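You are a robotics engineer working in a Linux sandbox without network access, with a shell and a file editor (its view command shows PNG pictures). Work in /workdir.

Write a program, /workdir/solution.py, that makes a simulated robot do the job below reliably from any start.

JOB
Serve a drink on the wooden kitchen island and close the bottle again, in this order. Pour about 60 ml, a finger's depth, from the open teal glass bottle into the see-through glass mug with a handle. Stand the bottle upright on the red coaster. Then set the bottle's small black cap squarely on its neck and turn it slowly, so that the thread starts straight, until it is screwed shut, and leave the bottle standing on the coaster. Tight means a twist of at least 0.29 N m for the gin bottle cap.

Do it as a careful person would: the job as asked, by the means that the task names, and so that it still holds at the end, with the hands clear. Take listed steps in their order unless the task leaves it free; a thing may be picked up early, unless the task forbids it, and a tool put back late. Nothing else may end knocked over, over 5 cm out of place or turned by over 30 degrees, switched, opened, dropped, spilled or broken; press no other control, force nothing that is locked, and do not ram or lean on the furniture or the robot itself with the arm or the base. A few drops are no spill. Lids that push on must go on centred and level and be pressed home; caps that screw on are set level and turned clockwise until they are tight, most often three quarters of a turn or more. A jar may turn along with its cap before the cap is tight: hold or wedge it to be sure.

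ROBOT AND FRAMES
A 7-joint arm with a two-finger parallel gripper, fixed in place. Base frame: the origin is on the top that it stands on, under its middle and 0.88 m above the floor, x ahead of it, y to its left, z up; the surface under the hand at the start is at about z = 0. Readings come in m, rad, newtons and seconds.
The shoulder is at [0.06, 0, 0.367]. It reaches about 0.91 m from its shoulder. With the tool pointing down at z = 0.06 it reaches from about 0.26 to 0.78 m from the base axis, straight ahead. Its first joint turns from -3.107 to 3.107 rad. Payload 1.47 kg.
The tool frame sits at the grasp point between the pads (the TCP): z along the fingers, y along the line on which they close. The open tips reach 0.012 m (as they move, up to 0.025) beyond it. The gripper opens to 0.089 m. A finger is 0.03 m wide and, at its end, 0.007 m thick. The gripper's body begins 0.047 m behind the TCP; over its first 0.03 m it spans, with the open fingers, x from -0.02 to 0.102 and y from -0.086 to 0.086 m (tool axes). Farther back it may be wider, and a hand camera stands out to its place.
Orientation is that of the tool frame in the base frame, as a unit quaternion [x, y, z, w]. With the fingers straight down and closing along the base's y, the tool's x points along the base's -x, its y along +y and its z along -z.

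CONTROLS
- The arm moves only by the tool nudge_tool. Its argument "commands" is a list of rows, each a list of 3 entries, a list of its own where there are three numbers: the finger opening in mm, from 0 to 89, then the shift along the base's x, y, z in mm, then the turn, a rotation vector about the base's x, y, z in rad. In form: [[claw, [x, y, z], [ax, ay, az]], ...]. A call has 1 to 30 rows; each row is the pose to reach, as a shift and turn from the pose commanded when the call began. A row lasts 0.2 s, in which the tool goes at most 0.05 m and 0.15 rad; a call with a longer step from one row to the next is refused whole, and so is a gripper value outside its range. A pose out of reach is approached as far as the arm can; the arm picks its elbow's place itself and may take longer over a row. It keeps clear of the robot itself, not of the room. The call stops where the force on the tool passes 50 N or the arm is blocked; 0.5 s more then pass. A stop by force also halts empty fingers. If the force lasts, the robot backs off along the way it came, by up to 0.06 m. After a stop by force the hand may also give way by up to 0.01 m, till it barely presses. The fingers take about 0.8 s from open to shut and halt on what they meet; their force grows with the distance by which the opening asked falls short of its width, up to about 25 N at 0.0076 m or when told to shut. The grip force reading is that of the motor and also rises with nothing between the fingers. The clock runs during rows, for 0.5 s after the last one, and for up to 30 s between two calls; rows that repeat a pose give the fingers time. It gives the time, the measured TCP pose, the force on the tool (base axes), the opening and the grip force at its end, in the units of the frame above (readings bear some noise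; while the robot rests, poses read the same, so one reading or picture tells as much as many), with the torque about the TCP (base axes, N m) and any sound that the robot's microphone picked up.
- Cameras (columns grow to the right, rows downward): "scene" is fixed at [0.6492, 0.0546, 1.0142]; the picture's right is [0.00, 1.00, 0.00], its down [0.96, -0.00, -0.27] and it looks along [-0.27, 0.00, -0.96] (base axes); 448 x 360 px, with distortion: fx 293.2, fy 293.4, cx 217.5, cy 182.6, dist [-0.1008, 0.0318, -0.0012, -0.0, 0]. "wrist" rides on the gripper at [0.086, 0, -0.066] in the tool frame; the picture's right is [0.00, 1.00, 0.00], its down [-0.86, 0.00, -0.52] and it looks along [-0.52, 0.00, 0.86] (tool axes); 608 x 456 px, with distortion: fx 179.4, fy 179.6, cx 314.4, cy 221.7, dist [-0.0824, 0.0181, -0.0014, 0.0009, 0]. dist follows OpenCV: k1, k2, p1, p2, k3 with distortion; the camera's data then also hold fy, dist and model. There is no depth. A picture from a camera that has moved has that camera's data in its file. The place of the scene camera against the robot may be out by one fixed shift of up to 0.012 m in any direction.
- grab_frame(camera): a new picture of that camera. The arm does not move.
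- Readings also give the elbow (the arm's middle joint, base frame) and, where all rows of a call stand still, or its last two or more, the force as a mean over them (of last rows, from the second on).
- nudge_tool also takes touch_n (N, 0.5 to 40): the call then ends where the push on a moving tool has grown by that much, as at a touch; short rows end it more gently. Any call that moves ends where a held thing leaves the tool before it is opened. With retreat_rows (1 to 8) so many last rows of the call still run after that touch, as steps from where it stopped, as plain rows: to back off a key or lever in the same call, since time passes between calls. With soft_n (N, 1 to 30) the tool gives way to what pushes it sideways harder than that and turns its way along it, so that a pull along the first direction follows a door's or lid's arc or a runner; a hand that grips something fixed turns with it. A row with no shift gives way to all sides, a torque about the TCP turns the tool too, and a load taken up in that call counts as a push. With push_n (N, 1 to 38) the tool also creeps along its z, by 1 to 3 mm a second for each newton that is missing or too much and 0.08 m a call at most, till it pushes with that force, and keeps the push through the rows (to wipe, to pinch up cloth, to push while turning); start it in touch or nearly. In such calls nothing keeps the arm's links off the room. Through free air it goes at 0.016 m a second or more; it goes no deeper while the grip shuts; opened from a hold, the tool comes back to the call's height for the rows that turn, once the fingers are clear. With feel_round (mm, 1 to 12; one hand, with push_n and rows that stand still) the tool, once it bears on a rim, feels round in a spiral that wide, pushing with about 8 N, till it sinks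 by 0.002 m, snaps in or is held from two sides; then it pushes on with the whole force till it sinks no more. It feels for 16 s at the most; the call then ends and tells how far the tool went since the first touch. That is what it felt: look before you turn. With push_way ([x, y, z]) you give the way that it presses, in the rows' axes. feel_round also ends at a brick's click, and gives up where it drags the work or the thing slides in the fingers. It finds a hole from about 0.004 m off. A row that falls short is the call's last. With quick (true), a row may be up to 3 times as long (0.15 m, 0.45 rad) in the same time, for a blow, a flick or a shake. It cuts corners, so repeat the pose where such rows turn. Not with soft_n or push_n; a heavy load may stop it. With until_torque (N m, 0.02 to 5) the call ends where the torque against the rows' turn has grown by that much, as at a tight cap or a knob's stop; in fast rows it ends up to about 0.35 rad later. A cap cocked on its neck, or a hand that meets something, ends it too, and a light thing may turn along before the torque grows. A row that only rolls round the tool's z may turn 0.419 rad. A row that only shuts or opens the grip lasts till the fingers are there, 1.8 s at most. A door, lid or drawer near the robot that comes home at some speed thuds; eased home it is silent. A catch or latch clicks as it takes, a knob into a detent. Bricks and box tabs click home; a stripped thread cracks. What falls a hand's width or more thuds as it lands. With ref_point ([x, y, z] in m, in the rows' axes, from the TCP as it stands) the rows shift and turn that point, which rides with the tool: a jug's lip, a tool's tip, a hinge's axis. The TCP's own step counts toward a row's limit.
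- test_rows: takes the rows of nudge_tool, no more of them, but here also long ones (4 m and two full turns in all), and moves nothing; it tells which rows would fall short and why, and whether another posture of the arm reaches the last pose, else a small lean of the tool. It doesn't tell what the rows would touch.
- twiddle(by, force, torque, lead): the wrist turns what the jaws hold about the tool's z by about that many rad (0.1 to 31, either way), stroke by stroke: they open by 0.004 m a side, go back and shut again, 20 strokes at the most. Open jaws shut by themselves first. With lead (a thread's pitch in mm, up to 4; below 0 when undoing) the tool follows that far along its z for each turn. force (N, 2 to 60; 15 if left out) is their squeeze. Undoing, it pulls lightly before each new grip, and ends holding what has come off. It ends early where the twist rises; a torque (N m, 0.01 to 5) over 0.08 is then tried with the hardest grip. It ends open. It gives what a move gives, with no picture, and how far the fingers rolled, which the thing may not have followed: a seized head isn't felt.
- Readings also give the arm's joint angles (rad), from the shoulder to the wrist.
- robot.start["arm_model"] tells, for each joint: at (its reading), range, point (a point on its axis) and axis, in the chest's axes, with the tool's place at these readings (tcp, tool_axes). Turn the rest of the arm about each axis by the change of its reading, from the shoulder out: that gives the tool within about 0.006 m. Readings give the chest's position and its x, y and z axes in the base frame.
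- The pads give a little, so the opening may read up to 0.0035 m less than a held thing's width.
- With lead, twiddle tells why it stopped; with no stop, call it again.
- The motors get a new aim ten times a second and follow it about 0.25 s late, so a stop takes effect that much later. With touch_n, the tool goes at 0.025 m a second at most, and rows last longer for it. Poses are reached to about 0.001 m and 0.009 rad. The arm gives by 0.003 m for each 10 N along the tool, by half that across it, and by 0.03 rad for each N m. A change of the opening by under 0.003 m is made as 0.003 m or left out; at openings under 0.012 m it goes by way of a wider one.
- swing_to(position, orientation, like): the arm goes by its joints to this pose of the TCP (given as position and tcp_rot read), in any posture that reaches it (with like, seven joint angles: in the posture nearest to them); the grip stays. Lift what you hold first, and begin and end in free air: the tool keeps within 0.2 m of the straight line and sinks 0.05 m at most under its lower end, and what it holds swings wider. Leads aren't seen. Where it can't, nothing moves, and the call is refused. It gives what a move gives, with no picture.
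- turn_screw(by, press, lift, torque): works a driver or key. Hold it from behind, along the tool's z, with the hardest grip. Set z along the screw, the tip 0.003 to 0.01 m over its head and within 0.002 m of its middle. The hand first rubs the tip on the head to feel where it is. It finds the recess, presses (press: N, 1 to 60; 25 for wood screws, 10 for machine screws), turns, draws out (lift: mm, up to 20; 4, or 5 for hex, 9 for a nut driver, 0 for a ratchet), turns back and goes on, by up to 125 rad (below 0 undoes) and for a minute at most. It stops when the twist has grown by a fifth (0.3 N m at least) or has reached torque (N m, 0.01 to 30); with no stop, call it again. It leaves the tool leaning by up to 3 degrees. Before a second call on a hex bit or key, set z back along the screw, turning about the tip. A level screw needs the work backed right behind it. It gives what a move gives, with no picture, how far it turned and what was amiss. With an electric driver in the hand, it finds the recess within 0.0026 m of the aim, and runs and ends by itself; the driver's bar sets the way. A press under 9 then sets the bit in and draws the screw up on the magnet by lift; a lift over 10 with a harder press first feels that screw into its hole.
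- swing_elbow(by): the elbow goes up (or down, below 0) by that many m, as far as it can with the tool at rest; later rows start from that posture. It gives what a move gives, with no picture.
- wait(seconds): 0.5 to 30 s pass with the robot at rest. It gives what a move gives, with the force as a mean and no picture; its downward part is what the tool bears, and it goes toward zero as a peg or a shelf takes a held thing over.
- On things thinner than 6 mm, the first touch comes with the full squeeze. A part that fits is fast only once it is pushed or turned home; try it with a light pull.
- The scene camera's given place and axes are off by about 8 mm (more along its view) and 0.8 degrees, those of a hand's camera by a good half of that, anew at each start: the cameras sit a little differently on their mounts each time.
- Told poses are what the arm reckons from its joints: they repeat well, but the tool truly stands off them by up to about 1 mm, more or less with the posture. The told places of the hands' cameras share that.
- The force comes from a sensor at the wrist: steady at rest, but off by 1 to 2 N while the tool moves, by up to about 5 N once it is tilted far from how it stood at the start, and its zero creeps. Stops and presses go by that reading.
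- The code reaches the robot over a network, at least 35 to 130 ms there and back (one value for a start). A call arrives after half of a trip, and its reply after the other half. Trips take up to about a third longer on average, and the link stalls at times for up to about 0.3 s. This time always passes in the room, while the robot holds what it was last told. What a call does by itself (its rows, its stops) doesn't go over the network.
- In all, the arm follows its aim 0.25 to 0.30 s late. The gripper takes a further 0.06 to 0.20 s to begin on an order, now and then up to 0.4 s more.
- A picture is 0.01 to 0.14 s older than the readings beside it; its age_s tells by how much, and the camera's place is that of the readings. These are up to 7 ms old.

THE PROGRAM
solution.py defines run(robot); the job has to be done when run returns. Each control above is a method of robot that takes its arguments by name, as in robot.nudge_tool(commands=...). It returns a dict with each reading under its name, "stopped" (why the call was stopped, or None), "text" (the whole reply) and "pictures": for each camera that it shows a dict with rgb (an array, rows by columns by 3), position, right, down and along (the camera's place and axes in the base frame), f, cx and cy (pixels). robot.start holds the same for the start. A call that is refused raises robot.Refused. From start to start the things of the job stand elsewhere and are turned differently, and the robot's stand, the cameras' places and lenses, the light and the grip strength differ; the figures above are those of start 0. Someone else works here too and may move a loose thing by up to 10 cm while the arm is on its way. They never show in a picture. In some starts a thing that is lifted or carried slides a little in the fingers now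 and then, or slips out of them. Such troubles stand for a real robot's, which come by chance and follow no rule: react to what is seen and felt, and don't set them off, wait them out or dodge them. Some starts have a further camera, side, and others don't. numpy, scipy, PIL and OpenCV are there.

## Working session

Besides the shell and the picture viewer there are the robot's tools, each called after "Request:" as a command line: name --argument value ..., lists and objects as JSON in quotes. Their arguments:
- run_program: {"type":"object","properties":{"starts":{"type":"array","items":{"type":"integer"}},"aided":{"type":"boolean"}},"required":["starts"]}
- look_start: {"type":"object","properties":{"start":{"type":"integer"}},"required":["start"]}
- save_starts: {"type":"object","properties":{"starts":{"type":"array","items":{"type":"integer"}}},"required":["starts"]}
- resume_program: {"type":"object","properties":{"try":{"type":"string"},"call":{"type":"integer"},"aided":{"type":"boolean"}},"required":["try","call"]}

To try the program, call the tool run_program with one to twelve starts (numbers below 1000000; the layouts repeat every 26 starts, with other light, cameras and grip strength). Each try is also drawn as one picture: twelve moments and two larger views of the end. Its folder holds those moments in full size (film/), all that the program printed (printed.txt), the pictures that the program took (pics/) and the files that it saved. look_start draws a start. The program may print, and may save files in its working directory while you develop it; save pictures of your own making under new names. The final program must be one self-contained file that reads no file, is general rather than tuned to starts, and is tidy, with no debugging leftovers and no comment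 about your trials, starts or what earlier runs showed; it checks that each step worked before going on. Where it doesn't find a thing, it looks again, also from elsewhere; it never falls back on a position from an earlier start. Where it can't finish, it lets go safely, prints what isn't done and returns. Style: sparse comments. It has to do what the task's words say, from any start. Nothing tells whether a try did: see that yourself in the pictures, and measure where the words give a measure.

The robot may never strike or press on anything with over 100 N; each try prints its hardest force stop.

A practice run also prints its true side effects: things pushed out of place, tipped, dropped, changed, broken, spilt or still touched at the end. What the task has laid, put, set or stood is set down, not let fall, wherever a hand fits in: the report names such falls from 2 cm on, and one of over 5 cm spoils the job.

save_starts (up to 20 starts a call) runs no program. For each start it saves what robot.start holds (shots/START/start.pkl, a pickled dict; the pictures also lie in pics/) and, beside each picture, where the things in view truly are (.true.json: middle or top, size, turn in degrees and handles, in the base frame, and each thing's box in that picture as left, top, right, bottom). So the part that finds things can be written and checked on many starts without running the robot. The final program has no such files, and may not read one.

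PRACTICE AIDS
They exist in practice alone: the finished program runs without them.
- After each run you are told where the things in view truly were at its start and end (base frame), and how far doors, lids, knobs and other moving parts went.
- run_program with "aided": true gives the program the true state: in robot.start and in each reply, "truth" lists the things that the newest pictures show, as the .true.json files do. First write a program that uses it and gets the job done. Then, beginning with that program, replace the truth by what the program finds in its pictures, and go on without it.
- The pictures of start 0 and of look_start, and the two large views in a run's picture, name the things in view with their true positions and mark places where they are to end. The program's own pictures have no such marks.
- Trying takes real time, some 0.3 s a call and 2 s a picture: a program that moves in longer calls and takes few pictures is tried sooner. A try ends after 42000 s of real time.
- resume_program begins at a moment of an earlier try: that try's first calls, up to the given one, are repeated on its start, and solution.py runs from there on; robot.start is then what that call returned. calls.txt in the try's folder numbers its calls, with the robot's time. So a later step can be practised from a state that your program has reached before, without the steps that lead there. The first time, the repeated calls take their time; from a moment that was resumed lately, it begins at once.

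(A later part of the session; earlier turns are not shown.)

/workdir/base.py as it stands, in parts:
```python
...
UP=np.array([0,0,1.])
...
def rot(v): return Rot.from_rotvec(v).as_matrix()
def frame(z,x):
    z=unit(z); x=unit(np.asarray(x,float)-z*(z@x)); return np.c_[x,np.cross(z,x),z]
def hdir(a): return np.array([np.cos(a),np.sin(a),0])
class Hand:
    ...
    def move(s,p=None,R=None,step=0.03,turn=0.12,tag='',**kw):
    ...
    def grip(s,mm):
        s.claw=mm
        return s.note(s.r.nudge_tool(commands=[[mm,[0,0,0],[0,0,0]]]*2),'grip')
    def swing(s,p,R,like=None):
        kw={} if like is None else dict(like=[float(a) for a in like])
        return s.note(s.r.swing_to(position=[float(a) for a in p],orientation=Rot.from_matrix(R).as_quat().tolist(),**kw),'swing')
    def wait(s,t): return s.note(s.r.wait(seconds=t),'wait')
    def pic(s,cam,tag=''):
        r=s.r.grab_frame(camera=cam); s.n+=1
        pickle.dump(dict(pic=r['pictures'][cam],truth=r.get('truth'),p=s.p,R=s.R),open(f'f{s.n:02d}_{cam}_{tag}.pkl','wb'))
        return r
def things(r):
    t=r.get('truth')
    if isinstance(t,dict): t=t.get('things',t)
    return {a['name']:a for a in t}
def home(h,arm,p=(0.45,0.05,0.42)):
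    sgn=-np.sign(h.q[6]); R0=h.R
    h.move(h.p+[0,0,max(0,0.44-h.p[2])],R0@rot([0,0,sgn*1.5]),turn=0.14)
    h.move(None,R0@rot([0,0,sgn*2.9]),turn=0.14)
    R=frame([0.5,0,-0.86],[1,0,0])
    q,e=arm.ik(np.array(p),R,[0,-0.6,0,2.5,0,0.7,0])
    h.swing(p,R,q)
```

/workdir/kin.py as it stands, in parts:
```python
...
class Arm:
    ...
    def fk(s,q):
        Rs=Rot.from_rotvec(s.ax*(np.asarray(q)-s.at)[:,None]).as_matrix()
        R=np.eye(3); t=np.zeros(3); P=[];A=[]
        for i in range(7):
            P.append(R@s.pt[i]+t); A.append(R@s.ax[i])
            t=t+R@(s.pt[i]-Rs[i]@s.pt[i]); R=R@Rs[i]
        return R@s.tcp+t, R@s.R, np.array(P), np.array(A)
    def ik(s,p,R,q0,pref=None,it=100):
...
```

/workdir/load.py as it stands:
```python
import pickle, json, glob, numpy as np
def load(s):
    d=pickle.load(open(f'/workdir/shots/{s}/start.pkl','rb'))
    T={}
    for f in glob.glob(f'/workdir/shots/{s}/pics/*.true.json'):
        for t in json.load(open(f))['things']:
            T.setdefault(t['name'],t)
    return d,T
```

```bash
cd /workdir; d=$(ls -d runs/* | tail -1); cut -c1-400 $d/printed.txt | grep -v '^\.\.\.'; ls $d $d/pics
```

```text
 t 2.8 p [0.4413, -0.0341, 0.4395] rot [0.681, 0.732, -0.001, 0.001] F [-0.1, 0.0, -0.1] T [-0.01, -0.02, 0.0] w 0.0889 0.1 q [0.979, -0.531, -0.812, 2.028, -0.38, 1.503, -1.372] 
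 t 5.6 p [0.4409, -0.034, 0.4394] rot [0.993, 0.12, -0.002, 0.001] F [-0.1, 0.2, 0.0] T [-0.04, -0.01, 0.0] w 0.0889 0.1 q [0.681, -0.414, -0.614, 2.039, -0.237, 1.454, -0.105] 
swing t 7.3 p [0.4494, 0.0496, 0.4195] rot [0.965, 0.001, 0.26, -0.002] F [-0.1, 0.1, 0.1] T [-0.02, 0.01, 0.0] w 0.0889 0.0 q [0.028, -0.695, 0.11, 2.573, 0.014, 0.737, 0.124] 
 t 10.4 p [0.7513, 0.0503, 0.4009] rot [0.966, 0.001, 0.26, -0.003] F [0.1, 0.1, 0.3] T [-0.02, 0.02, -0.01] w 0.0889 0.1 q [-0.012, 0.374, 0.112, 1.548, -0.117, 0.7, 0.148] 
[('gin bottle', [0.638, 0.043, 0.122], [0.084, 0.084, 0.243]), ('gin bottle cap', [0.77, 0.03, 0.012], [0.035, 0.035, 0.024])]
 t 12.7 p [0.7493, 0.2208, 0.329] rot [0.965, 0.0, 0.26, -0.002] F [-0.4, -0.3, 0.3] T [0.04, -0.03, 0.02] w 0.0889 0.1 q [0.304, 0.552, 0.051, 1.471, -0.326, 0.641, 0.555] 
 t 15.6 p [0.78, 0.1793, 0.1314] rot [0.965, -0.001, 0.261, -0.001] F [0.0, -0.2, 0.3] T [0.02, 0.03, 0.03] w 0.0889 0.0 q [0.271, 0.913, -0.033, 1.457, -0.375, 0.274, 0.593] 
[('gin bottle', [0.638, 0.043, 0.122], [0.084, 0.084, 0.243]), ('gin bottle cap', [0.77, 0.03, 0.012], [0.035, 0.035, 0.024])]
 t 18.7 p [0.75, 0.2203, 0.3584] rot [0.965, -0.001, 0.261, -0.001] F [-0.1, -0.4, 0.2] T [0.03, -0.01, 0.02] w 0.0889 0.1 q [0.286, 0.532, 0.079, 1.417, -0.321, 0.714, 0.538] 
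 t 21.6 p [0.5233, 0.1391, 0.3565] rot [0.665, -0.243, 0.663, 0.241] F [-1.2, -1.4, 0.9] T [0.09, 0.12, 0.26] w 0.0889 0.1 q [0.972, 0.148, -0.157, 2.363, -1.6, 1.515, 2.512] 
 t 24.0 p [0.5233, 0.1395, 0.1036] rot [0.663, -0.241, 0.665, 0.245] F [-0.9, -1.3, 0.5] T [0.05, 0.06, 0.24] w 0.0889 0.0 q [0.929, 0.92, -0.101, 2.068, -1.56, 1.494, 2.981] 
 t 26.1 p [0.5846, 0.089, 0.1057] rot [0.664, -0.242, 0.664, 0.242] F [-1.1, -1.4, 0.7] T [0.06, 0.08, 0.28] w 0.0889 0.1 q [0.822, 0.935, -0.199, 2.033, -1.712, 1.384, 2.986] 
 t 27.0 p [0.5846, 0.0879, 0.1055] rot [0.664, -0.242, 0.664, 0.242] F [-1.2, -1.3, 0.8] T [0.07, 0.1, 0.28] w 0.0889 0.0 q [0.82, 0.935, -0.201, 2.035, -1.714, 1.382, 2.988] 
wait t 28.7 p [0.5846, 0.088, 0.1055] rot [0.664, -0.242, 0.664, 0.242] F [-1.2, -1.4, 0.9] T [0.07, 0.1, 0.28] w 0.0889 0.1 q [0.82, 0.935, -0.201, 2.035, -1.714, 1.382, 2.988] 
wait t 30.4 p [0.5846, 0.088, 0.1055] rot [0.664, -0.243, 0.664, 0.242] F [-1.3, -1.2, 1.0] T [0.08, 0.12, 0.28] w 0.0889 0.0 q [0.82, 0.935, -0.201, 2.035, -1.714, 1.382, 2.988] 
wait t 31.9 p [0.5846, 0.088, 0.1055] rot [0.664, -0.242, 0.664, 0.242] F [-1.3, -1.3, 0.9] T [0.07, 0.1, 0.29] w 0.0889 0.0 q [0.82, 0.935, -0.201, 2.035, -1.714, 1.382, 2.988] 
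wait t 33.6 p [0.5846, 0.088, 0.1055] rot [0.665, -0.242, 0.664, 0.242] F [-1.4, -1.4, 1.0] T [0.09, 0.12, 0.3] w 0.0889 0.1 q [0.82, 0.935, -0.201, 2.035, -1.714, 1.382, 2.988] 
 t 37.0 p [0.6378, 0.0428, 0.1045] rot [0.664, -0.244, 0.664, 0.244] F [-1.5, -1.3, 0.7] T [0.05, 0.08, 0.3] w 0.0889 0.0 q [0.719, 0.983, -0.269, 1.943, -1.819, 1.292, 2.978] 
grip t 39.1 p [0.6376, 0.0429, 0.1043] rot [0.664, -0.244, 0.664, 0.244] F [-1.6, -1.2, 1.0] T [0.0, 0.11, 0.27] w 0.0803 24.4 q [0.721, 0.983, -0.269, 1.943, -1.819, 1.292, 2.976] 
 t 40.9 p [0.6377, 0.0433, 0.1546] rot [0.664, -0.244, 0.664, 0.244] F [-1.2, -1.1, -6.2] T [0.05, 0.07, 0.25] w 0.0803 24.7 q [0.756, 0.838, -0.314, 2.033, -1.826, 1.264, 2.922] 
wait t 42.5 p [0.6378, 0.0433, 0.1543] rot [0.664, -0.244, 0.664, 0.244] F [-1.2, -1.0, -6.3] T [0.05, 0.08, 0.24] w 0.0803 25.1 q [0.756, 0.838, -0.314, 2.033, -1.826, 1.264, 2.922] 
wait t 44.1 p [0.6378, 0.0433, 0.1543] rot [0.664, -0.244, 0.664, 0.244] F [-1.4, -1.1, -6.2] T [0.06, 0.08, 0.27] w 0.0803 24.4 q [0.756, 0.838, -0.314, 2.033, -1.826, 1.264, 2.922] 
wait t 45.7 p [0.6377, 0.0433, 0.1543] rot [0.664, -0.244, 0.664, 0.244] F [-1.4, -1.2, -6.4] T [0.03, 0.07, 0.27] w 0.0803 25.0 q [0.756, 0.838, -0.314, 2.033, -1.826, 1.264, 2.922] 
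wait t 47.3 p [0.6378, 0.0432, 0.1543] rot [0.664, -0.244, 0.664, 0.244] F [-1.3, -1.2, -6.2] T [0.06, 0.09, 0.27] w 0.0803 24.9 q [0.756, 0.838, -0.314, 2.033, -1.826, 1.264, 2.922] 
wait t 49.0 p [0.6378, 0.0433, 0.1543] rot [0.664, -0.244, 0.664, 0.244] F [-1.4, -1.2, -6.3] T [0.04, 0.07, 0.28] w 0.0803 25.1 q [0.756, 0.838, -0.314, 2.033, -1.826, 1.264, 2.923] 
wait t 50.6 p [0.6378, 0.0433, 0.1543] rot [0.664, -0.244, 0.664, 0.244] F [-1.6, -1.3, -6.4] T [0.05, 0.07, 0.31] w 0.0803 25.0 q [0.756, 0.838, -0.314, 2.033, -1.826, 1.264, 2.922] 
wait t 61.2 p [0.6378, 0.0433, 0.1543] rot [0.664, -0.244, 0.664, 0.244] F [-1.4, -1.4, -6.2] T [0.06, 0.08, 0.3] w 0.0803 25.1 q [0.756, 0.838, -0.314, 2.033, -1.826, 1.264, 2.922] 
wait t 71.8 p [0.6378, 0.0433, 0.1543] rot [0.664, -0.244, 0.664, 0.244] F [-1.4, -1.3, -6.3] T [0.05, 0.07, 0.29] w 0.0803 24.8 q [0.756, 0.838, -0.314, 2.033, -1.826, 1.264, 2.922] 
wait t 82.5 p [0.6377, 0.0433, 0.1543] rot [0.664, -0.244, 0.664, 0.244] F [-1.4, -1.3, -6.4] T [0.04, 0.06, 0.29] w 0.0803 25.6 q [0.756, 0.838, -0.314, 2.033, -1.826, 1.264, 2.922] 
time_s: 82.5
position: [0.6377, 0.0433, 0.1543]
tcp_rot: [0.664, -0.244, 0.664, 0.244]
wrist_force: [-1.4, -1.3, -6.4]
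mean force: [-1.35, -1.22, -6.23]
wrist_torque: [0.04, 0.06, 0.29]
gripper_width: 0.0803
grasp_force: 25.6
joint angles: [0.756, 0.838, -0.314, 2.033, -1.826, 1.264, 2.922]
elbow: [0.2542, 0.161, 0.5258]
chest position: [-0.0001, 0.0, 0.367]
chest axes: [[1.0, 0.0, -0.0001], [0.0, 1.0, 0.0], [0.0001, 0.0, 1.0]]
 t 84.6 p [0.6371, 0.043, 0.131] rot [0.664, -0.242, 0.664, 0.242] F [-0.9, -2.1, -4.1] T [0.03, 0.05, 0.27] w 0.0803 24.7 q [0.745, 0.908, -0.298, 1.993, -1.819, 1.274, 2.951] stopped in row 7: the force on the tool changed by as much as was asked; the commanded pose now lies on the row's line, as far along as the tool got
grip t 85.8 p [0.638, 0.0428, 0.1313] rot [0.663, -0.246, 0.663, 0.246] F [-1.3, -1.3, 0.7] T [0.05, 0.08, 0.27] w 0.0889 0.1 q [0.744, 0.908, -0.298, 1.991, -1.82, 1.272, 2.951] 
 t 88.1 p [0.5841, 0.0886, 0.1043] rot [0.664, -0.242, 0.664, 0.242] F [-1.0, -1.1, 0.8] T [0.07, 0.1, 0.24] w 0.0889 0.0 q [0.836, 0.941, -0.213, 2.033, -1.707, 1.375, 2.991] 
wait t 89.7 p [0.5844, 0.0886, 0.1046] rot [0.664, -0.242, 0.664, 0.242] F [-1.3, -1.3, 0.6] T [0.06, 0.07, 0.28] w 0.0889 0.0 q [0.834, 0.941, -0.213, 2.033, -1.707, 1.375, 2.99] 
runs/005_start0:
calls.txt
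f01_wrist_.pkl
f02_scene_.pkl
f03_wrist_.pkl
f04_wrist_.pkl
f05_wrist_.pkl
f06_wrist_.pkl
f07_wrist_.pkl
f08_wrist_.pkl
f09_scene_.pkl
film
film.png
pics
printed.txt
solution.py

runs/005_start0/pics:
000_scene.json
000_scene.png
000_wrist.json
000_wrist.png
005_wrist.json
005_wrist.png
006_scene.json
006_scene.png
008_wrist.json
008_wrist.png
012_wrist.json
012_wrist.png
018_wrist.json
018_wrist.png
021_wrist.json
021_wrist.png
029_wrist.json
029_wrist.png
046_wrist.json
046_wrist.png
047_scene.json
047_scene.png
```

```bash
cd /workdir; cat > mont.py <<'E'
import sys,cv2,numpy as np
def mont(files,out,cols=3,size=None):
    ims=[cv2.imread(f) if isinstance(f,str) else f for f in files]
    size=size or (ims[0].shape[1],ims[0].shape[0])
    o=[]
    for f,i in zip(files,ims):
        i=cv2.resize(i,size,interpolation=cv2.INTER_CUBIC if i.shape[1]<size[0] else cv2.INTER_AREA)
        if isinstance(f,str): cv2.putText(i,f.split('/')[-1][:-4],(4,16),0,0.5,(0,255,255),1)
        o.append(i)
    while len(o)%cols: o.append(o[0]*0)
    cv2.imwrite(out,np.vstack([np.hstack(o[i:i+cols]) for i in range(0,len(o),cols)]))
if __name__=='__main__': mont(sys.argv[3:],sys.argv[1],int(sys.argv[2]))
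E
d=runs/005_start0; python3 mont.py view/m.png 3 $d/pics/{005,008,012,018,021,029,046}_wrist.png $d/pics/{006,047}_scene.png; ls $d/film
```

```text
00_0s.png
01_6s.png
02_13s.png
03_19s.png
04_24s.png
05_37s.png
06_42s.png
07_61s.png
08_72s.png
09_82s.png
10_88s.png
11_90s.png
```

View /workdir/view/m.png

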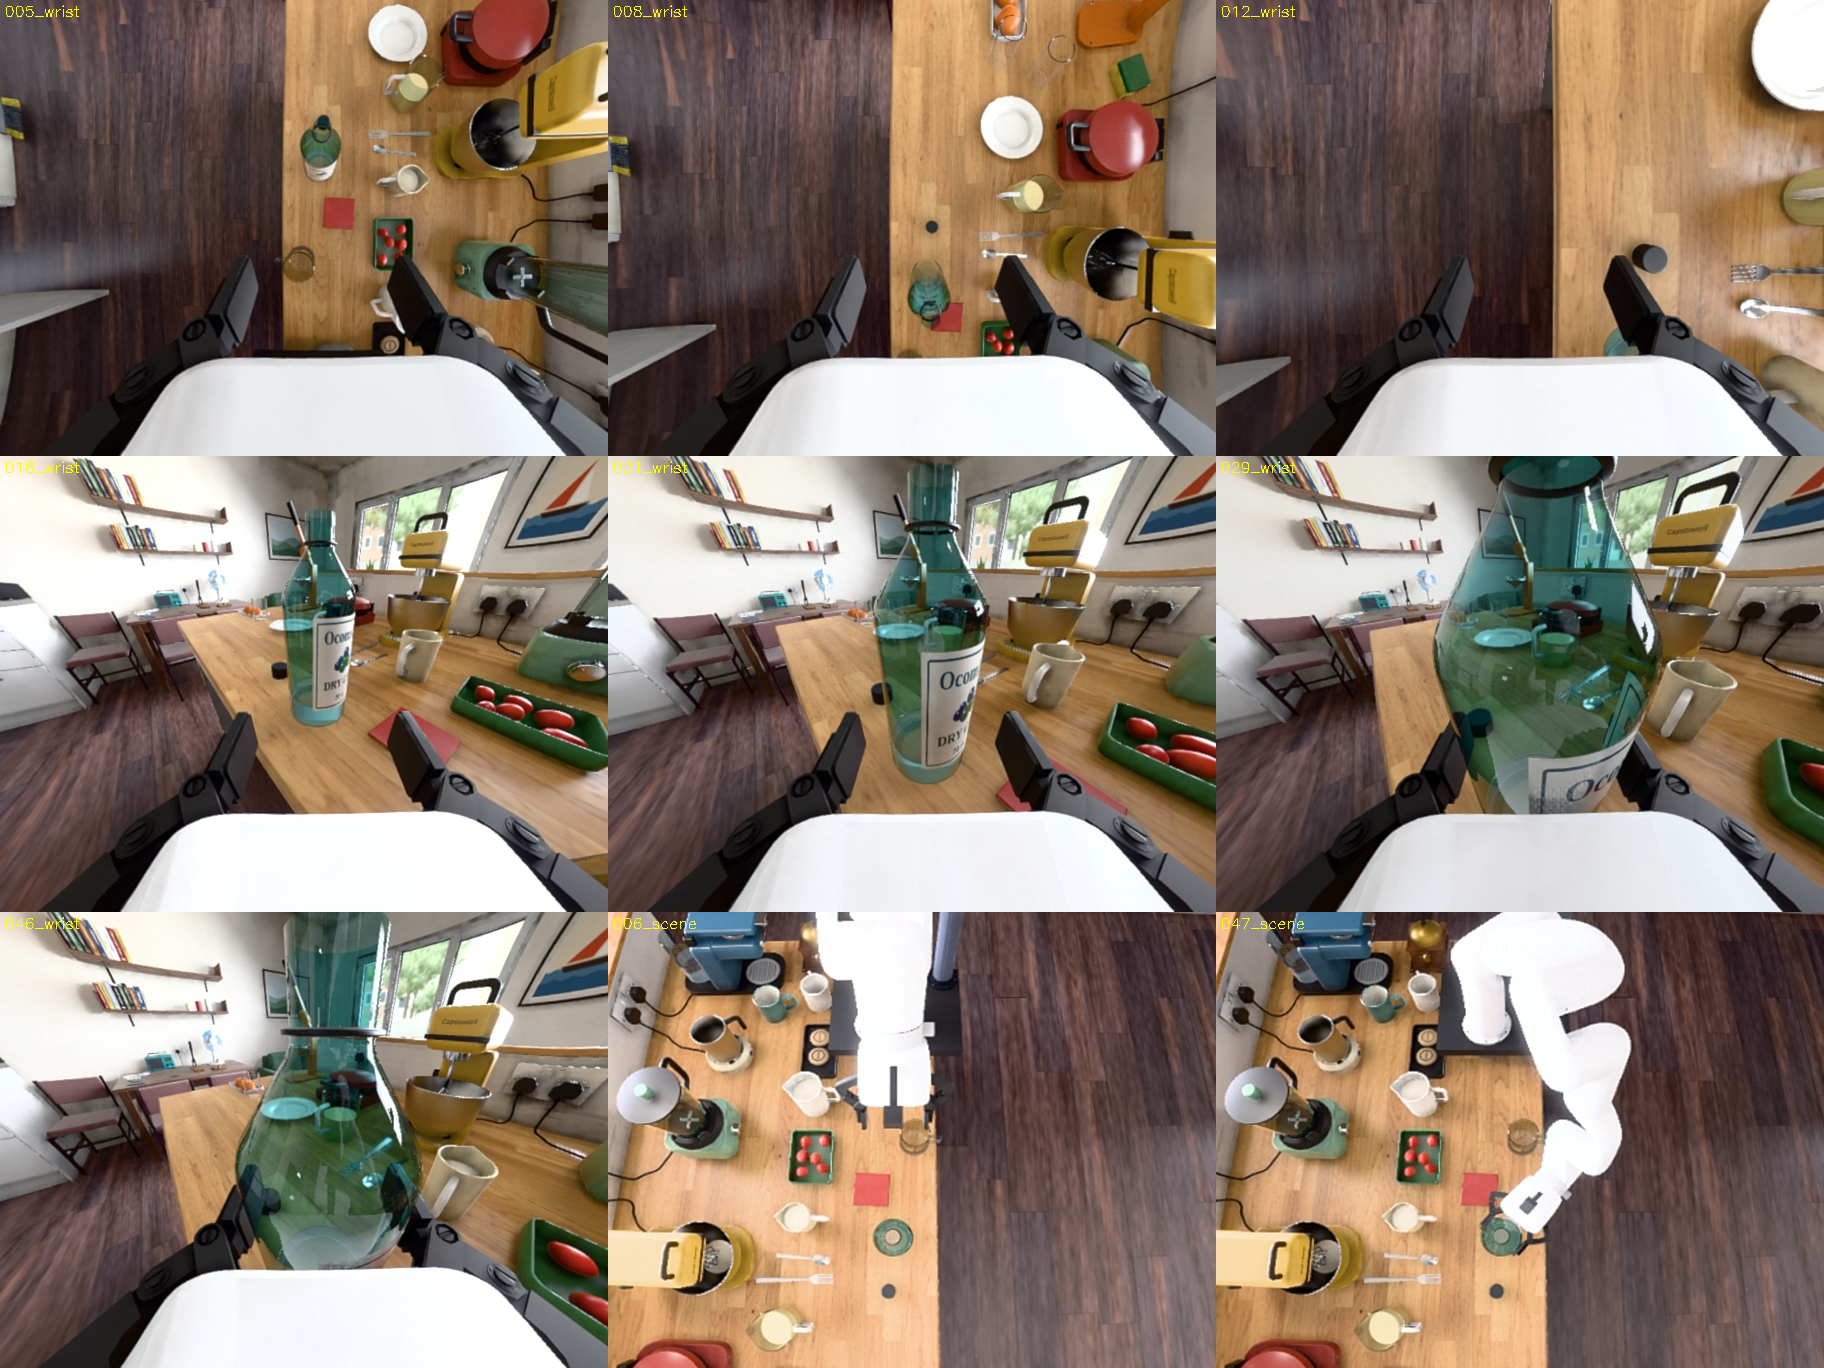

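View /workdir/runs/005_start0/film.png

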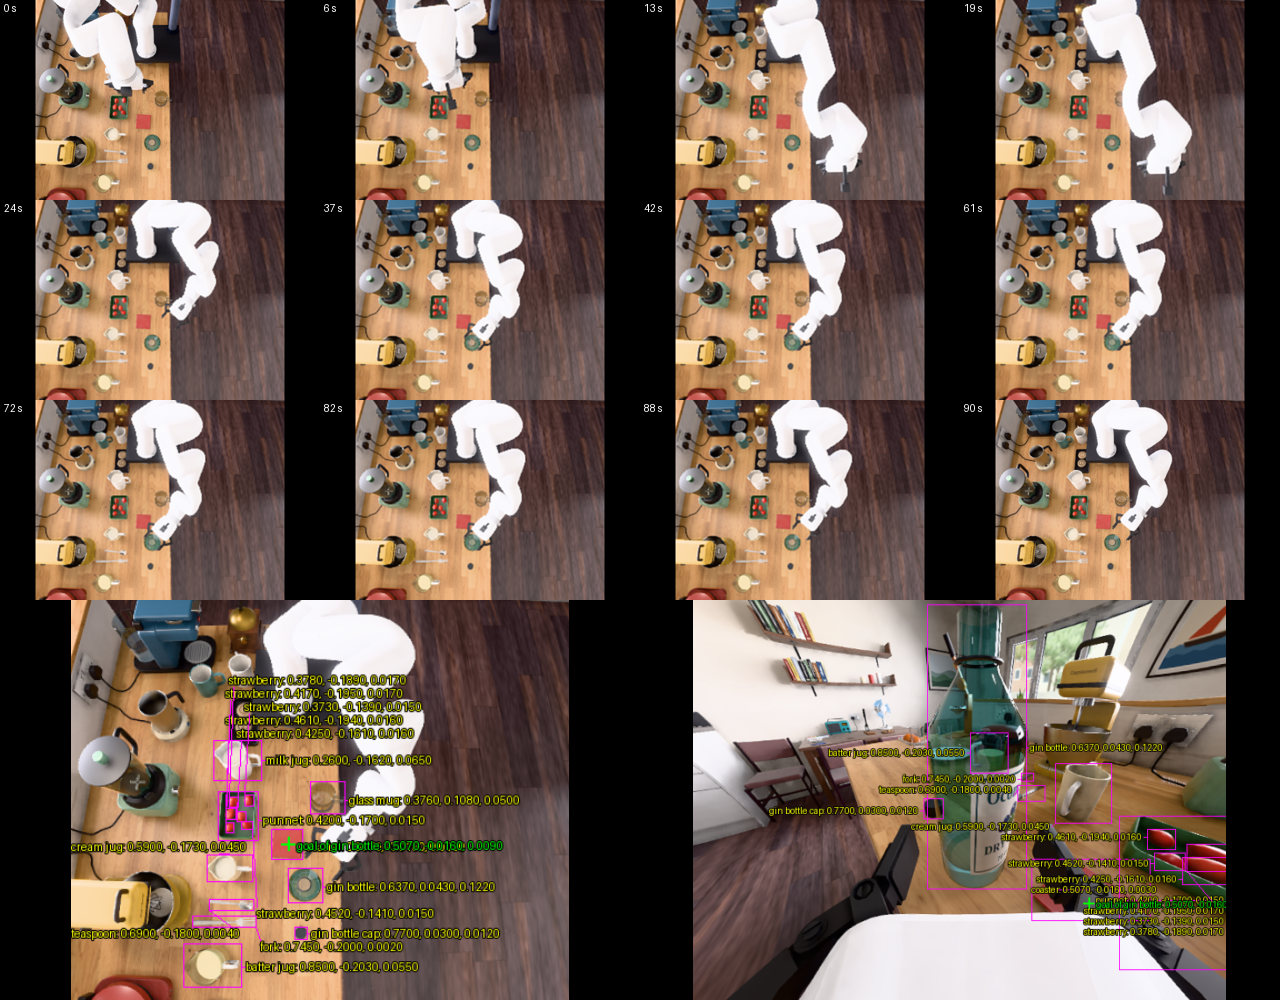

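```bash
cd /workdir; python3 - <<'E'
from load import *; from kin import *; from base import *
d,T=load(0); a=Arm(d)
def show(tag,p,R,q0):
    q,e=a.ik(np.array(p),R,q0,pref=np.array(q0)); P=a.fk(q)[2]
    print(tag,q,round(e,4),'elbow',P[3],'wrist',P[4])
    return q
for b in ([0.638,0.043],[0.506,0.106],[0.772,0.105],[0.82,0.0]):
  for yaw in (-0.2,-0.5,-0.8):
    show(f'{b} {yaw}',[*b,0.115],frame(hdir(yaw),UP),[0.5,0.6,0,2,0.7,-1,0])
for m in ([0.376,0.108],[0.203,0.097],[0.236,-0.018]):
  for yaw in (-1,-1.3,-1.57):
    R=frame(hdir(yaw),UP)
    p=np.array([*m,0.25])+0.13*hdir(yaw+1.57)
    q=show(f'mug {m} {yaw}',p,R,[0.8,0.3,0,2.3,1.3,-1.3,0])
    R2=rot(hdir(yaw+1.57)*0.4)@R@rot([0,0,1.9])
    show('      tipped',p-[0,0,0.07],R2,q)
E
```

```text
[0.638, 0.043] -0.2 [ 0.4238  1.3361 -0.1659  1.9145  0.5765 -1.5704  0.1925] 0.0001 elbow [0.3342 0.1143 0.3848] wrist [0.3932 0.0777 0.0405]
[0.638, 0.043] -0.5 [ 0.5147  1.3665 -0.0937  1.7194  0.998  -1.4627  0.0022] 0.0001 elbow [0.3213 0.1422 0.3753] wrist [0.4212 0.161  0.0391]
[0.638, 0.043] -0.8 [ 0.4869  1.4877  0.0318  1.3062  1.295  -1.5042 -0.3431] 0.0003 elbow [0.321  0.1402 0.339 ] wrist [0.484  0.2376 0.0436]
[0.506, 0.106] -0.2 [ 0.8439  1.3353 -0.1805  2.2386  0.984  -1.6581  0.4525] 0.0016 elbow [0.2643 0.2157 0.3851] wrist [0.2575 0.1223 0.0467]
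[0.506, 0.106] -0.5 [ 0.7262  1.313   0.0277  2.0182  1.2434 -1.6581  0.1704] 0.0001 elbow [0.2808 0.1982 0.3909] wrist [0.2832 0.2129 0.0401]
[0.506, 0.106] -0.8 [ 0.7075  1.37    0.0928  1.7043  1.5199 -1.6581 -0.0724] 0.0002 elbow [0.2829 0.1971 0.3742] wrist [0.3379 0.2868 0.0391]
[0.772, 0.105] -0.2 [ 0.457   1.5439 -0.1837  1.214   0.7089 -1.1581 -0.1015] 0.0003 elbow [0.3282 0.1213 0.3233] wrist [0.5314 0.1613 0.0396]
[0.772, 0.105] -0.5 [ 0.5286  1.9106 -0.3351  0.3468  1.5138 -1.0427 -0.7789] 0.0147 elbow [0.2929 0.1161 0.2226] wrist [0.572  0.2625 0.0677]
[0.772, 0.105] -0.8 [ 0.5081  1.8838 -0.1407  0.2634  1.5628 -1.2707 -0.9706] 0.0737 elbow [0.2931 0.1215 0.2273] wrist [0.5819 0.28   0.1058]
[0.82, 0.0] -0.2 [ 0.2475  1.6205 -0.2589  1.0547  0.5204 -1.0429  0.0064] 0.0004 elbow [0.3445 0.0581 0.3017] wrist [0.5777 0.0484 0.0393]
[0.82, 0.0] -0.5 [ 0.3639  1.9229 -0.5874  0.366   1.5828 -0.8548 -0.6498] 0.0198 elbow [0.3132 0.0654 0.2249] wrist [0.6146 0.1503 0.0658]
[0.82, 0.0] -0.8 [ 0.3355  1.8767 -0.2588  0.2786  1.5834 -1.1084 -0.9228] 0.079 elbow [0.3137 0.0743 0.2303] wrist [0.6257 0.1777 0.1067]
mug [0.376, 0.108] -1 [ 0.971   1.1233 -0.0956  1.5257  1.9273 -1.6581 -0.4928] 0.0039 elbow [0.2259 0.2339 0.4467] wrist [0.3822 0.4052 0.1829]
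      tipped [ 1.1833  1.0986 -0.3949  1.5191  2.3664 -1.2094  1.2012] 0.0002 elbow [0.1855 0.2544 0.4571] wrist [0.3916 0.4151 0.2225]
mug [0.376, 0.108] -1.3 [ 0.9467  1.316  -0.3538  1.1368  2.2234 -1.6581 -0.7594] 0.0242 elbow [0.2476 0.2296 0.3932] wrist [0.4855 0.3949 0.1947]
      tipped [ 1.1148  1.3348 -0.7112  1.1585  2.8064 -1.3568  0.916 ] 0.0002 elbow [0.2202 0.2491 0.3968] wrist [0.4972 0.3945 0.2373]
mug [0.376, 0.108] -1.57 [ 0.6635  1.621  -0.1126  0.4318  2.026  -1.6581 -1.0036] 0.1643 elbow [0.292  0.174  0.3002] wrist [0.5645 0.3766 0.2106]
      tipped [ 0.6151  1.7618 -0.2043  0.0695  2.369  -1.6581  0.8415] 0.1299 elbow [0.293  0.1517 0.2609] wrist [0.5732 0.3629 0.2465]
mug [0.203, 0.097] -1 [ 1.2504  0.9338 -0.0034  2.0379  2.2417 -1.6581 -0.1346] 0.0075 elbow [0.1441 0.2532 0.4991] wrist [0.1875 0.3803 0.1746]
      tipped [ 1.6484  0.9284 -0.4607  2.0075  2.6037 -1.1511  1.416 ] 0.0002 elbow [0.0628 0.2638 0.5049] wrist [0.2053 0.3997 0.2141]
mug [0.203, 0.097] -1.3 [ 1.1416  0.9808 -0.1098  1.9084  2.3774 -1.6581 -0.242 ] 0.0151 elbow [0.1785 0.2455 0.4867] wrist [0.2796 0.3745 0.1761]
      tipped [ 1.5482  1.0378 -0.6321  1.8797  2.8361 -1.2086  1.2363] 0.0001 elbow [0.0971 0.2732 0.4794] wrist [0.3064 0.3858 0.2209]
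mug [0.203, 0.097] -1.57 [ 1.0307  1.0187 -0.1918  1.8255  2.5013 -1.6581 -0.3125] 0.0259 elbow [0.2107 0.2321 0.4768] wrist [0.3561 0.3444 0.1775]
      tipped [ 1.4317  1.1211 -0.7494  1.8088  3.0107 -1.2808  1.1271] 0.0001 elbow [0.1342 0.273  0.4598] wrist [0.3859 0.3456 0.2259]
mug [0.236, -0.018] -1 [ 0.9369  0.8435  0.1037  2.4147  2.0119 -1.5924  0.1359] 0.0001 elbow [0.2057 0.2076 0.5228] wrist [0.2033 0.2542 0.1747]
      tipped [ 1.209   0.7393 -0.1311  2.4206  2.128  -1.0882  1.862 ] 0.0002 elbow [0.1498 0.2182 0.5485] wrist [0.2092 0.27   0.2062]
mug [0.236, -0.018] -1.3 [ 0.7622  0.8782  0.0582  2.2346  2.0985 -1.6242 -0.003 ] 0.0001 elbow [0.2451 0.1811 0.5138] wrist [0.2953 0.2545 0.174 ]
      tipped [ 1.1103  0.816  -0.2888  2.219   2.3328 -1.0927  1.6437] 0.0002 elbow [0.1835 0.2155 0.5311] wrist [0.3115 0.2686 0.2084]
mug [0.236, -0.018] -1.57 [ 0.6168  0.9187  0.0134  2.0861  2.1896 -1.6581 -0.1052] 0.0005 elbow [0.2755 0.1538 0.5031] wrist [0.3736 0.2288 0.1744]
      tipped [ 1.0014  0.8965 -0.4119  2.0585  2.5185 -1.1287  1.4745] 0.0002 elbow [0.2172 0.2068 0.5124] wrist [0.3973 0.2364 0.2123]
```

```bash
cd /workdir; python3 - <<'E'
from load import *; from kin import *; from base import *
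d,T=load(0); a=Arm(d)
def show(tag,p,R,q0):
    q0=np.array(q0,float); pref=q0.copy(); pref[2]=-0.1
    q,e=a.ik(np.array(p),R,q0,pref=pref); P=a.fk(q)[2]
    print(tag,np.round(q,2),round(e,3),'elbow',np.round(P[3],2),'wrist',np.round(P[4],2))
    return q
for b in ([0.638,0.043],[0.506,0.106],[0.772,0.105],[0.88,0.0],[0.37,-0.05]):
  for yaw in (-0.1,-0.3,-0.6,-0.9,-1.4):
    show(f'{b} {yaw}',[*b,0.115],frame(hdir(yaw),UP),[0.5,0.9,-0.1,2,-1.8,1.3,2.9])
for m in ([0.376,0.108],[0.203,0.097],[0.236,-0.018]):
  for yaw in (-2.2,-2.6,-3.0):
    R=frame(hdir(yaw),UP)
    p=np.array([*m,0.25])-0.13*hdir(yaw+1.57)
    q=show(f'mug {m} {yaw}',p,R@rot([0,0,-0.8]),[0.8,0.3,0,2.0,-0.8,2.2,2])
    R2=R@rot([0,0,-1.9])
    show('      tipped',p-[0,0,0.08],R2,q)
E
```

```text
[0.638, 0.043] -0.1 [ 0.1   0.81  0.09  2.3  -2.89  1.55  3.05] 0.007 elbow [0.31 0.03 0.53] wrist [0.39 0.06 0.19]
[0.638, 0.043] -0.3 [ 0.3   0.83  0.02  2.22 -2.53  1.51  3.05] 0.009 elbow [0.3  0.07 0.53] wrist [0.4  0.11 0.19]
[0.638, 0.043] -0.6 [ 0.58  0.9  -0.15  2.04 -2.03  1.38  3.01] 0.0 elbow [0.28 0.14 0.51] wrist [0.43 0.17 0.19]
[0.638, 0.043] -0.9 [ 0.57  0.99 -0.08  1.81 -1.69  1.46  2.81] 0.0 elbow [0.29 0.14 0.48] wrist [0.47 0.22 0.19]
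[0.638, 0.043] -1.4 [ 0.5   1.28  0.03  1.21 -1.32  1.79  2.52] 0.0 elbow [0.32 0.14 0.4 ] wrist [0.55 0.28 0.18]
[0.506, 0.106] -0.1 [ 0.21  0.8   0.28  2.61 -2.61  1.89  3.05] 0.012 elbow [0.3  0.07 0.53] wrist [0.26 0.13 0.19]
[0.506, 0.106] -0.3 [ 0.4   0.8   0.26  2.5  -2.24  1.8   3.05] 0.025 elbow [0.28 0.11 0.54] wrist [0.27 0.18 0.19]
[0.506, 0.106] -0.6 [ 0.73  0.82  0.05  2.28 -1.77  1.6   3.05] 0.011 elbow [0.24 0.17 0.53] wrist [0.3  0.24 0.19]
[0.506, 0.106] -0.9 [ 0.74  0.89  0.06  2.05 -1.47  1.64  2.95] 0.0 elbow [0.25 0.18 0.51] wrist [0.34 0.29 0.19]
[0.506, 0.106] -1.4 [ 0.66  1.1   0.1   1.57 -1.11  1.88  2.76] 0.0 elbow [0.28 0.18 0.45] wrist [0.44 0.34 0.19]
[0.772, 0.105] -0.1 [ 0.34  1.02 -0.1   1.72 -2.72  1.17  3.05] 0.002 elbow [0.32 0.09 0.48] wrist [0.53 0.12 0.19]
[0.772, 0.105] -0.3 [ 0.5   1.08 -0.21  1.63 -2.36  1.12  2.97] 0.0 elbow [0.31 0.13 0.46] wrist [0.53 0.17 0.19]
[0.772, 0.105] -0.6 [ 0.51  1.17 -0.14  1.42 -1.96  1.22  2.7 ] 0.0 elbow [0.32 0.14 0.43] wrist [0.55 0.22 0.18]
[0.772, 0.105] -0.9 [ 0.5   1.36 -0.04  1.05 -1.68  1.42  2.42] 0.0 elbow [0.32 0.14 0.38] wrist [0.58 0.27 0.17]
[0.772, 0.105] -1.4 [ 0.56  1.82 -0.33  0.2  -1.05  1.79  2.02] 0.07 elbow [0.3  0.13 0.25] wrist [0.59 0.32 0.17]
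[0.88, 0.0] -0.1 [ 0.06  1.27 -0.04  1.18 -2.95  0.88  3.05] 0.002 elbow [0.35 0.01 0.4 ] wrist [0.63 0.02 0.19]
[0.88, 0.0] -0.3 [ 0.25  1.33 -0.28  1.1  -2.48  0.83  2.96] 0.0 elbow [0.35 0.06 0.39] wrist [0.64 0.06 0.19]
[0.88, 0.0] -0.6 [ 0.26  1.44 -0.19  0.88 -2.03  0.95  2.55] 0.0 elbow [0.35 0.07 0.35] wrist [0.65 0.1  0.18]
[0.88, 0.0] -0.9 [ 0.22  1.83  0.15  0.2  -1.93  1.2   2.06] 0.024 elbow [0.32 0.07 0.24] wrist [0.66 0.14 0.16]
[0.88, 0.0] -1.4 [ 0.37  1.8  -0.42  0.2  -0.99  1.57  1.97] 0.121 elbow [0.32 0.08 0.25] wrist [0.64 0.2  0.18]
[0.37, -0.05] -0.1 [-0.07  1.03 -0.09  2.98 -3.05  2.44  3.05] 0.075 elbow [ 0.34 -0.02  0.47] wrist [ 0.12 -0.02  0.19]
[0.37, -0.05] -0.3 [-0.32  1.06  0.21  2.97 -3.01  2.46  3.05] 0.003 elbow [ 0.33 -0.08  0.47] wrist [0.13 0.02 0.19]
[0.37, -0.05] -0.6 [ 0.14  0.92  0.39  2.79 -1.99  2.09  3.05] 0.128 elbow [0.32 0.06 0.51] wrist [0.18 0.11 0.19]
[0.37, -0.05] -0.9 [ 0.81  0.78 -0.06  2.62 -1.49  1.51  3.05] 0.101 elbow [0.23 0.17 0.54] wrist [0.23 0.16 0.19]
[0.37, -0.05] -1.4 [ 0.72  0.81 -0.09  2.33 -1.08  1.52  3.05] 0.016 elbow [0.25 0.16 0.53] wrist [0.33 0.19 0.19]
mug [0.376, 0.108] -2.2 [ 0.87  0.78 -0.04  1.66 -0.13  2.26  2.23] 0.0 elbow [0.22 0.19 0.54] wrist [0.41 0.39 0.33]
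      tipped [ 0.63  0.99  0.24  1.59 -0.21  2.17  1.32] 0.0 elbow [0.27 0.17 0.49] wrist [0.42 0.38 0.25]
mug [0.376, 0.108] -2.6 [ 0.71  0.95 -0.11  1.35  0.16  2.42  2.37] 0.0 elbow [0.27 0.17 0.49] wrist [0.52 0.34 0.33]
      tipped [0.47 1.14 0.24 1.28 0.03 2.3  1.48] 0.0 elbow [0.31 0.14 0.44] wrist [0.53 0.33 0.24]
mug [0.376, 0.108] -3.0 [ 0.46  1.05 -0.07  1.18  0.47  2.45  2.65] 0.0 elbow [0.31 0.12 0.47] wrist [0.61 0.25 0.32]
      tipped [0.29 1.24 0.23 1.09 0.3  2.31 1.67] 0.0 elbow [0.34 0.1  0.41] wrist [0.61 0.24 0.24]
mug [0.203, 0.097] -2.2 [1.03 0.52 0.07 2.16 0.17 2.03 2.45] 0.0 elbow [0.15 0.17 0.6 ] wrist [0.25 0.37 0.33]
      tipped [0.85 0.76 0.24 2.1  0.09 1.86 1.43] 0.0 elbow [0.21 0.19 0.54] wrist [0.25 0.36 0.24]
mug [0.203, 0.097] -2.6 [ 0.88  0.57 -0.05  2.06  0.34  2.07  2.48] 0.0 elbow [0.19 0.16 0.59] wrist [0.35 0.33 0.33]
      tipped [0.66 0.79 0.18 2.   0.26 1.89 1.46] 0.0 elbow [0.25 0.16 0.54] wrist [0.36 0.32 0.24]
mug [0.203, 0.097] -3.0 [ 0.72  0.59 -0.15  2.03  0.52  2.08  2.52] 0.0 elbow [0.22 0.13 0.58] wrist [0.43 0.25 0.32]
      tipped [0.48 0.8  0.11 1.97 0.44 1.88 1.47] 0.0 elbow [0.28 0.12 0.53] wrist [0.43 0.24 0.24]
mug [0.236, -0.018] -2.2 [ 0.89  0.35 -0.01  2.45 -0.07  1.91  2.32] 0.0 elbow [0.16 0.12 0.62] wrist [0.27 0.26 0.33]
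      tipped [ 0.68  0.63  0.17  2.38 -0.12  1.72  1.32] 0.0 elbow [0.22 0.14 0.57] wrist [0.28 0.25 0.25]
mug [0.236, -0.018] -2.6 [ 0.75  0.47 -0.15  2.25  0.08  2.    2.31] 0.0 elbow [0.2  0.12 0.61] wrist [0.38 0.22 0.33]
      tipped [0.47 0.7  0.12 2.19 0.02 1.82 1.32] 0.0 elbow [0.26 0.11 0.56] wrist [0.38 0.22 0.25]
mug [0.236, -0.018] -3.0 [ 0.59  0.56 -0.27  2.1   0.25  2.08  2.32] 0.0 elbow [0.23 0.1  0.59] wrist [0.46 0.15 0.33]
      tipped [0.27 0.76 0.07 2.05 0.18 1.89 1.35] 0.0 elbow [0.29 0.07 0.54] wrist [0.46 0.14 0.25]
```

```bash
cd /workdir; cat >> base.py <<'E'
def tb(h,name='gin bottle'):
    a=things(h.last).get(name)
    if a is None: print('   no truth',name); return None
    c=np.array(a['centre']); print('   ',name,c,a['tilt'],a['yaw'],'in tool',h.R.T@(c-h.p),{k:v for k,v in a.items() if k not in('name','centre','size','yaw','tilt','foot_top_z')}); return c
def mf(h,t=2):
    r=h.r.wait(seconds=t); h.last=r; print('   mean',r['time_s'],r['mean force'],r['wrist_torque'],r['gripper_width'],[ (k,v) for k,v in r.items() if 'sound' in k or 'hear' in k]); return np.array(r['mean force'])
E
cat kin.py base.py > solution.py; cat >> solution.py <<'E'
def run(robot):
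    h=Hand(robot); arm=Arm(robot.start)
    T=things(robot.start)
    b=np.array(T['gin bottle']['centre']); m=np.array(T['glass mug']['centre'])
    home(h,arm)
    a=-0.9
    Rg=frame(hdir(a),UP)
    g=np.array([b[0],b[1],0.118])
    p=g-0.12*hdir(a)
    q,e=arm.ik(p+[0,0,0.22],Rg,[0.6,0.4,-0.1,2,-1.6,1.4,2.5])
    h.swing(p+[0,0,0.22],Rg,q)
    h.move(p,Rg); h.move(p,Rg)
    h.pic('wrist')
    h.move(g,Rg,step=0.01,touch_n=5)
    mf(h); tb(h)
    h.grip(0); h.pic('wrist'); tb(h)
    h.move(h.p+[0,0,0.02],step=0.005); tb(h); mf(h); tb(h); h.pic('wrist'); tb(h)
    h.move(h.p+[0,0,0.03],step=0.01); tb(h); mf(h,5); tb(h); mf(h,10); tb(h);h.pic('wrist'); tb(h)
    h.move(h.p+[0,0,0.10],step=0.015); tb(h)
    psi=-2.6; d=hdir(psi+np.pi/2); R0=frame(hdir(psi),UP)
    def pose(th,L):
        R=R0@rot([0,0,-th]); side=np.cos(th)*d-np.sin(th)*UP
        lip=np.array([m[0],m[1],0.125])-0.012*d
        p=lip-R[:,0]*L-0.014*side
        p[2]=max(p[2],0.125+0.1*max(0,1.3-th))
        return p,R
    p,R=pose(0.6,0.125)
    h.move(p+[0,0,0.06]-0.03*d,R,step=0.015,turn=0.07); h.pic('wrist'); h.pic('scene')
    c=tb(h); L=(h.R.T@(c-h.p))[0]+0.1215
    for deg in (50,60,70,80,85,90,93,96,99,102,105):
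        h.move(*pose(np.radians(deg),L),step=0.01,turn=0.04,tag=str(deg)); mf(h,2);mf(h,2); tb(h)
    h.pic('wrist'); h.pic('scene')
    for deg in (80,70):
        h.move(*pose(np.radians(deg),L),step=0.01,turn=0.04,tag=str(deg)); mf(h,2);mf(h,2); tb(h)
    h.pic('scene'); tb(h,'glass mug')
    print(h.last['text'])
    print('\n'*2500)
E
```

```text
(no output)
```

Request:
run_program --starts '[0]' --aided true

```text
start 0: the program ran to its end; ended at 143 s after 64 calls; force stops 0; side effects: gin bottle tipped; gin bottle is still touched; picture: runs/006_start0/film.png
truly, at the start (base frame, m): gin bottle middle [0.638, 0.043, 0.122], turned -86.0 degrees; glass mug middle [0.376, 0.108, 0.05], turned 84.0 degrees; coaster middle [0.507, -0.016, 0.003], turned -93.0 degrees; strawberry middle [0.452, -0.141, 0.015], turned -105.0 degrees; strawberry middle [0.425, -0.161, 0.016], turned 22.0 degrees; strawberry middle [0.373, -0.139, 0.015], turned -3.0 degrees; milk jug middle [0.26, -0.162, 0.065], turned 90.0 degrees; cream jug middle [0.59, -0.173, 0.045], turned 90.0 degrees; strawberry middle [0.417, -0.195, 0.017], turned -13.0 degrees; punnet middle [0.42, -0.17, 0.015], turned 0.0 degrees; strawberry middle [0.461, -0.194, 0.016], turned -20.0 degrees; strawberry middle [0.378, -0.189, 0.017], turned 1.0 degrees; blender lid middle [0.35, -0.45, 0.3], turned 180.0 degrees
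truly, at the end (base frame, m): gin bottle middle [0.309, 0.222, 0.134], turned -165.0 degrees; glass mug middle [0.376, 0.108, 0.05], turned 84.0 degrees; coaster middle [0.507, -0.016, 0.003], turned -93.0 degrees; strawberry middle [0.373, -0.139, 0.015], turned -3.0 degrees; milk jug middle [0.26, -0.162, 0.065], turned 90.0 degrees; strawberry middle [0.452, -0.141, 0.015], turned -105.0 degrees; strawberry middle [0.425, -0.161, 0.016], turned 22.0 degrees; punnet middle [0.42, -0.17, 0.015], turned 0.0 degrees; strawberry middle [0.378, -0.189, 0.017], turned 1.0 degrees; strawberry middle [0.417, -0.195, 0.017], turned -13.0 degrees
truly, parts that move: mixer whisk turns from 0 (shut) to 360 (open) degrees: -0 at the start, -0 to -0 on the way, -0 at the end
```

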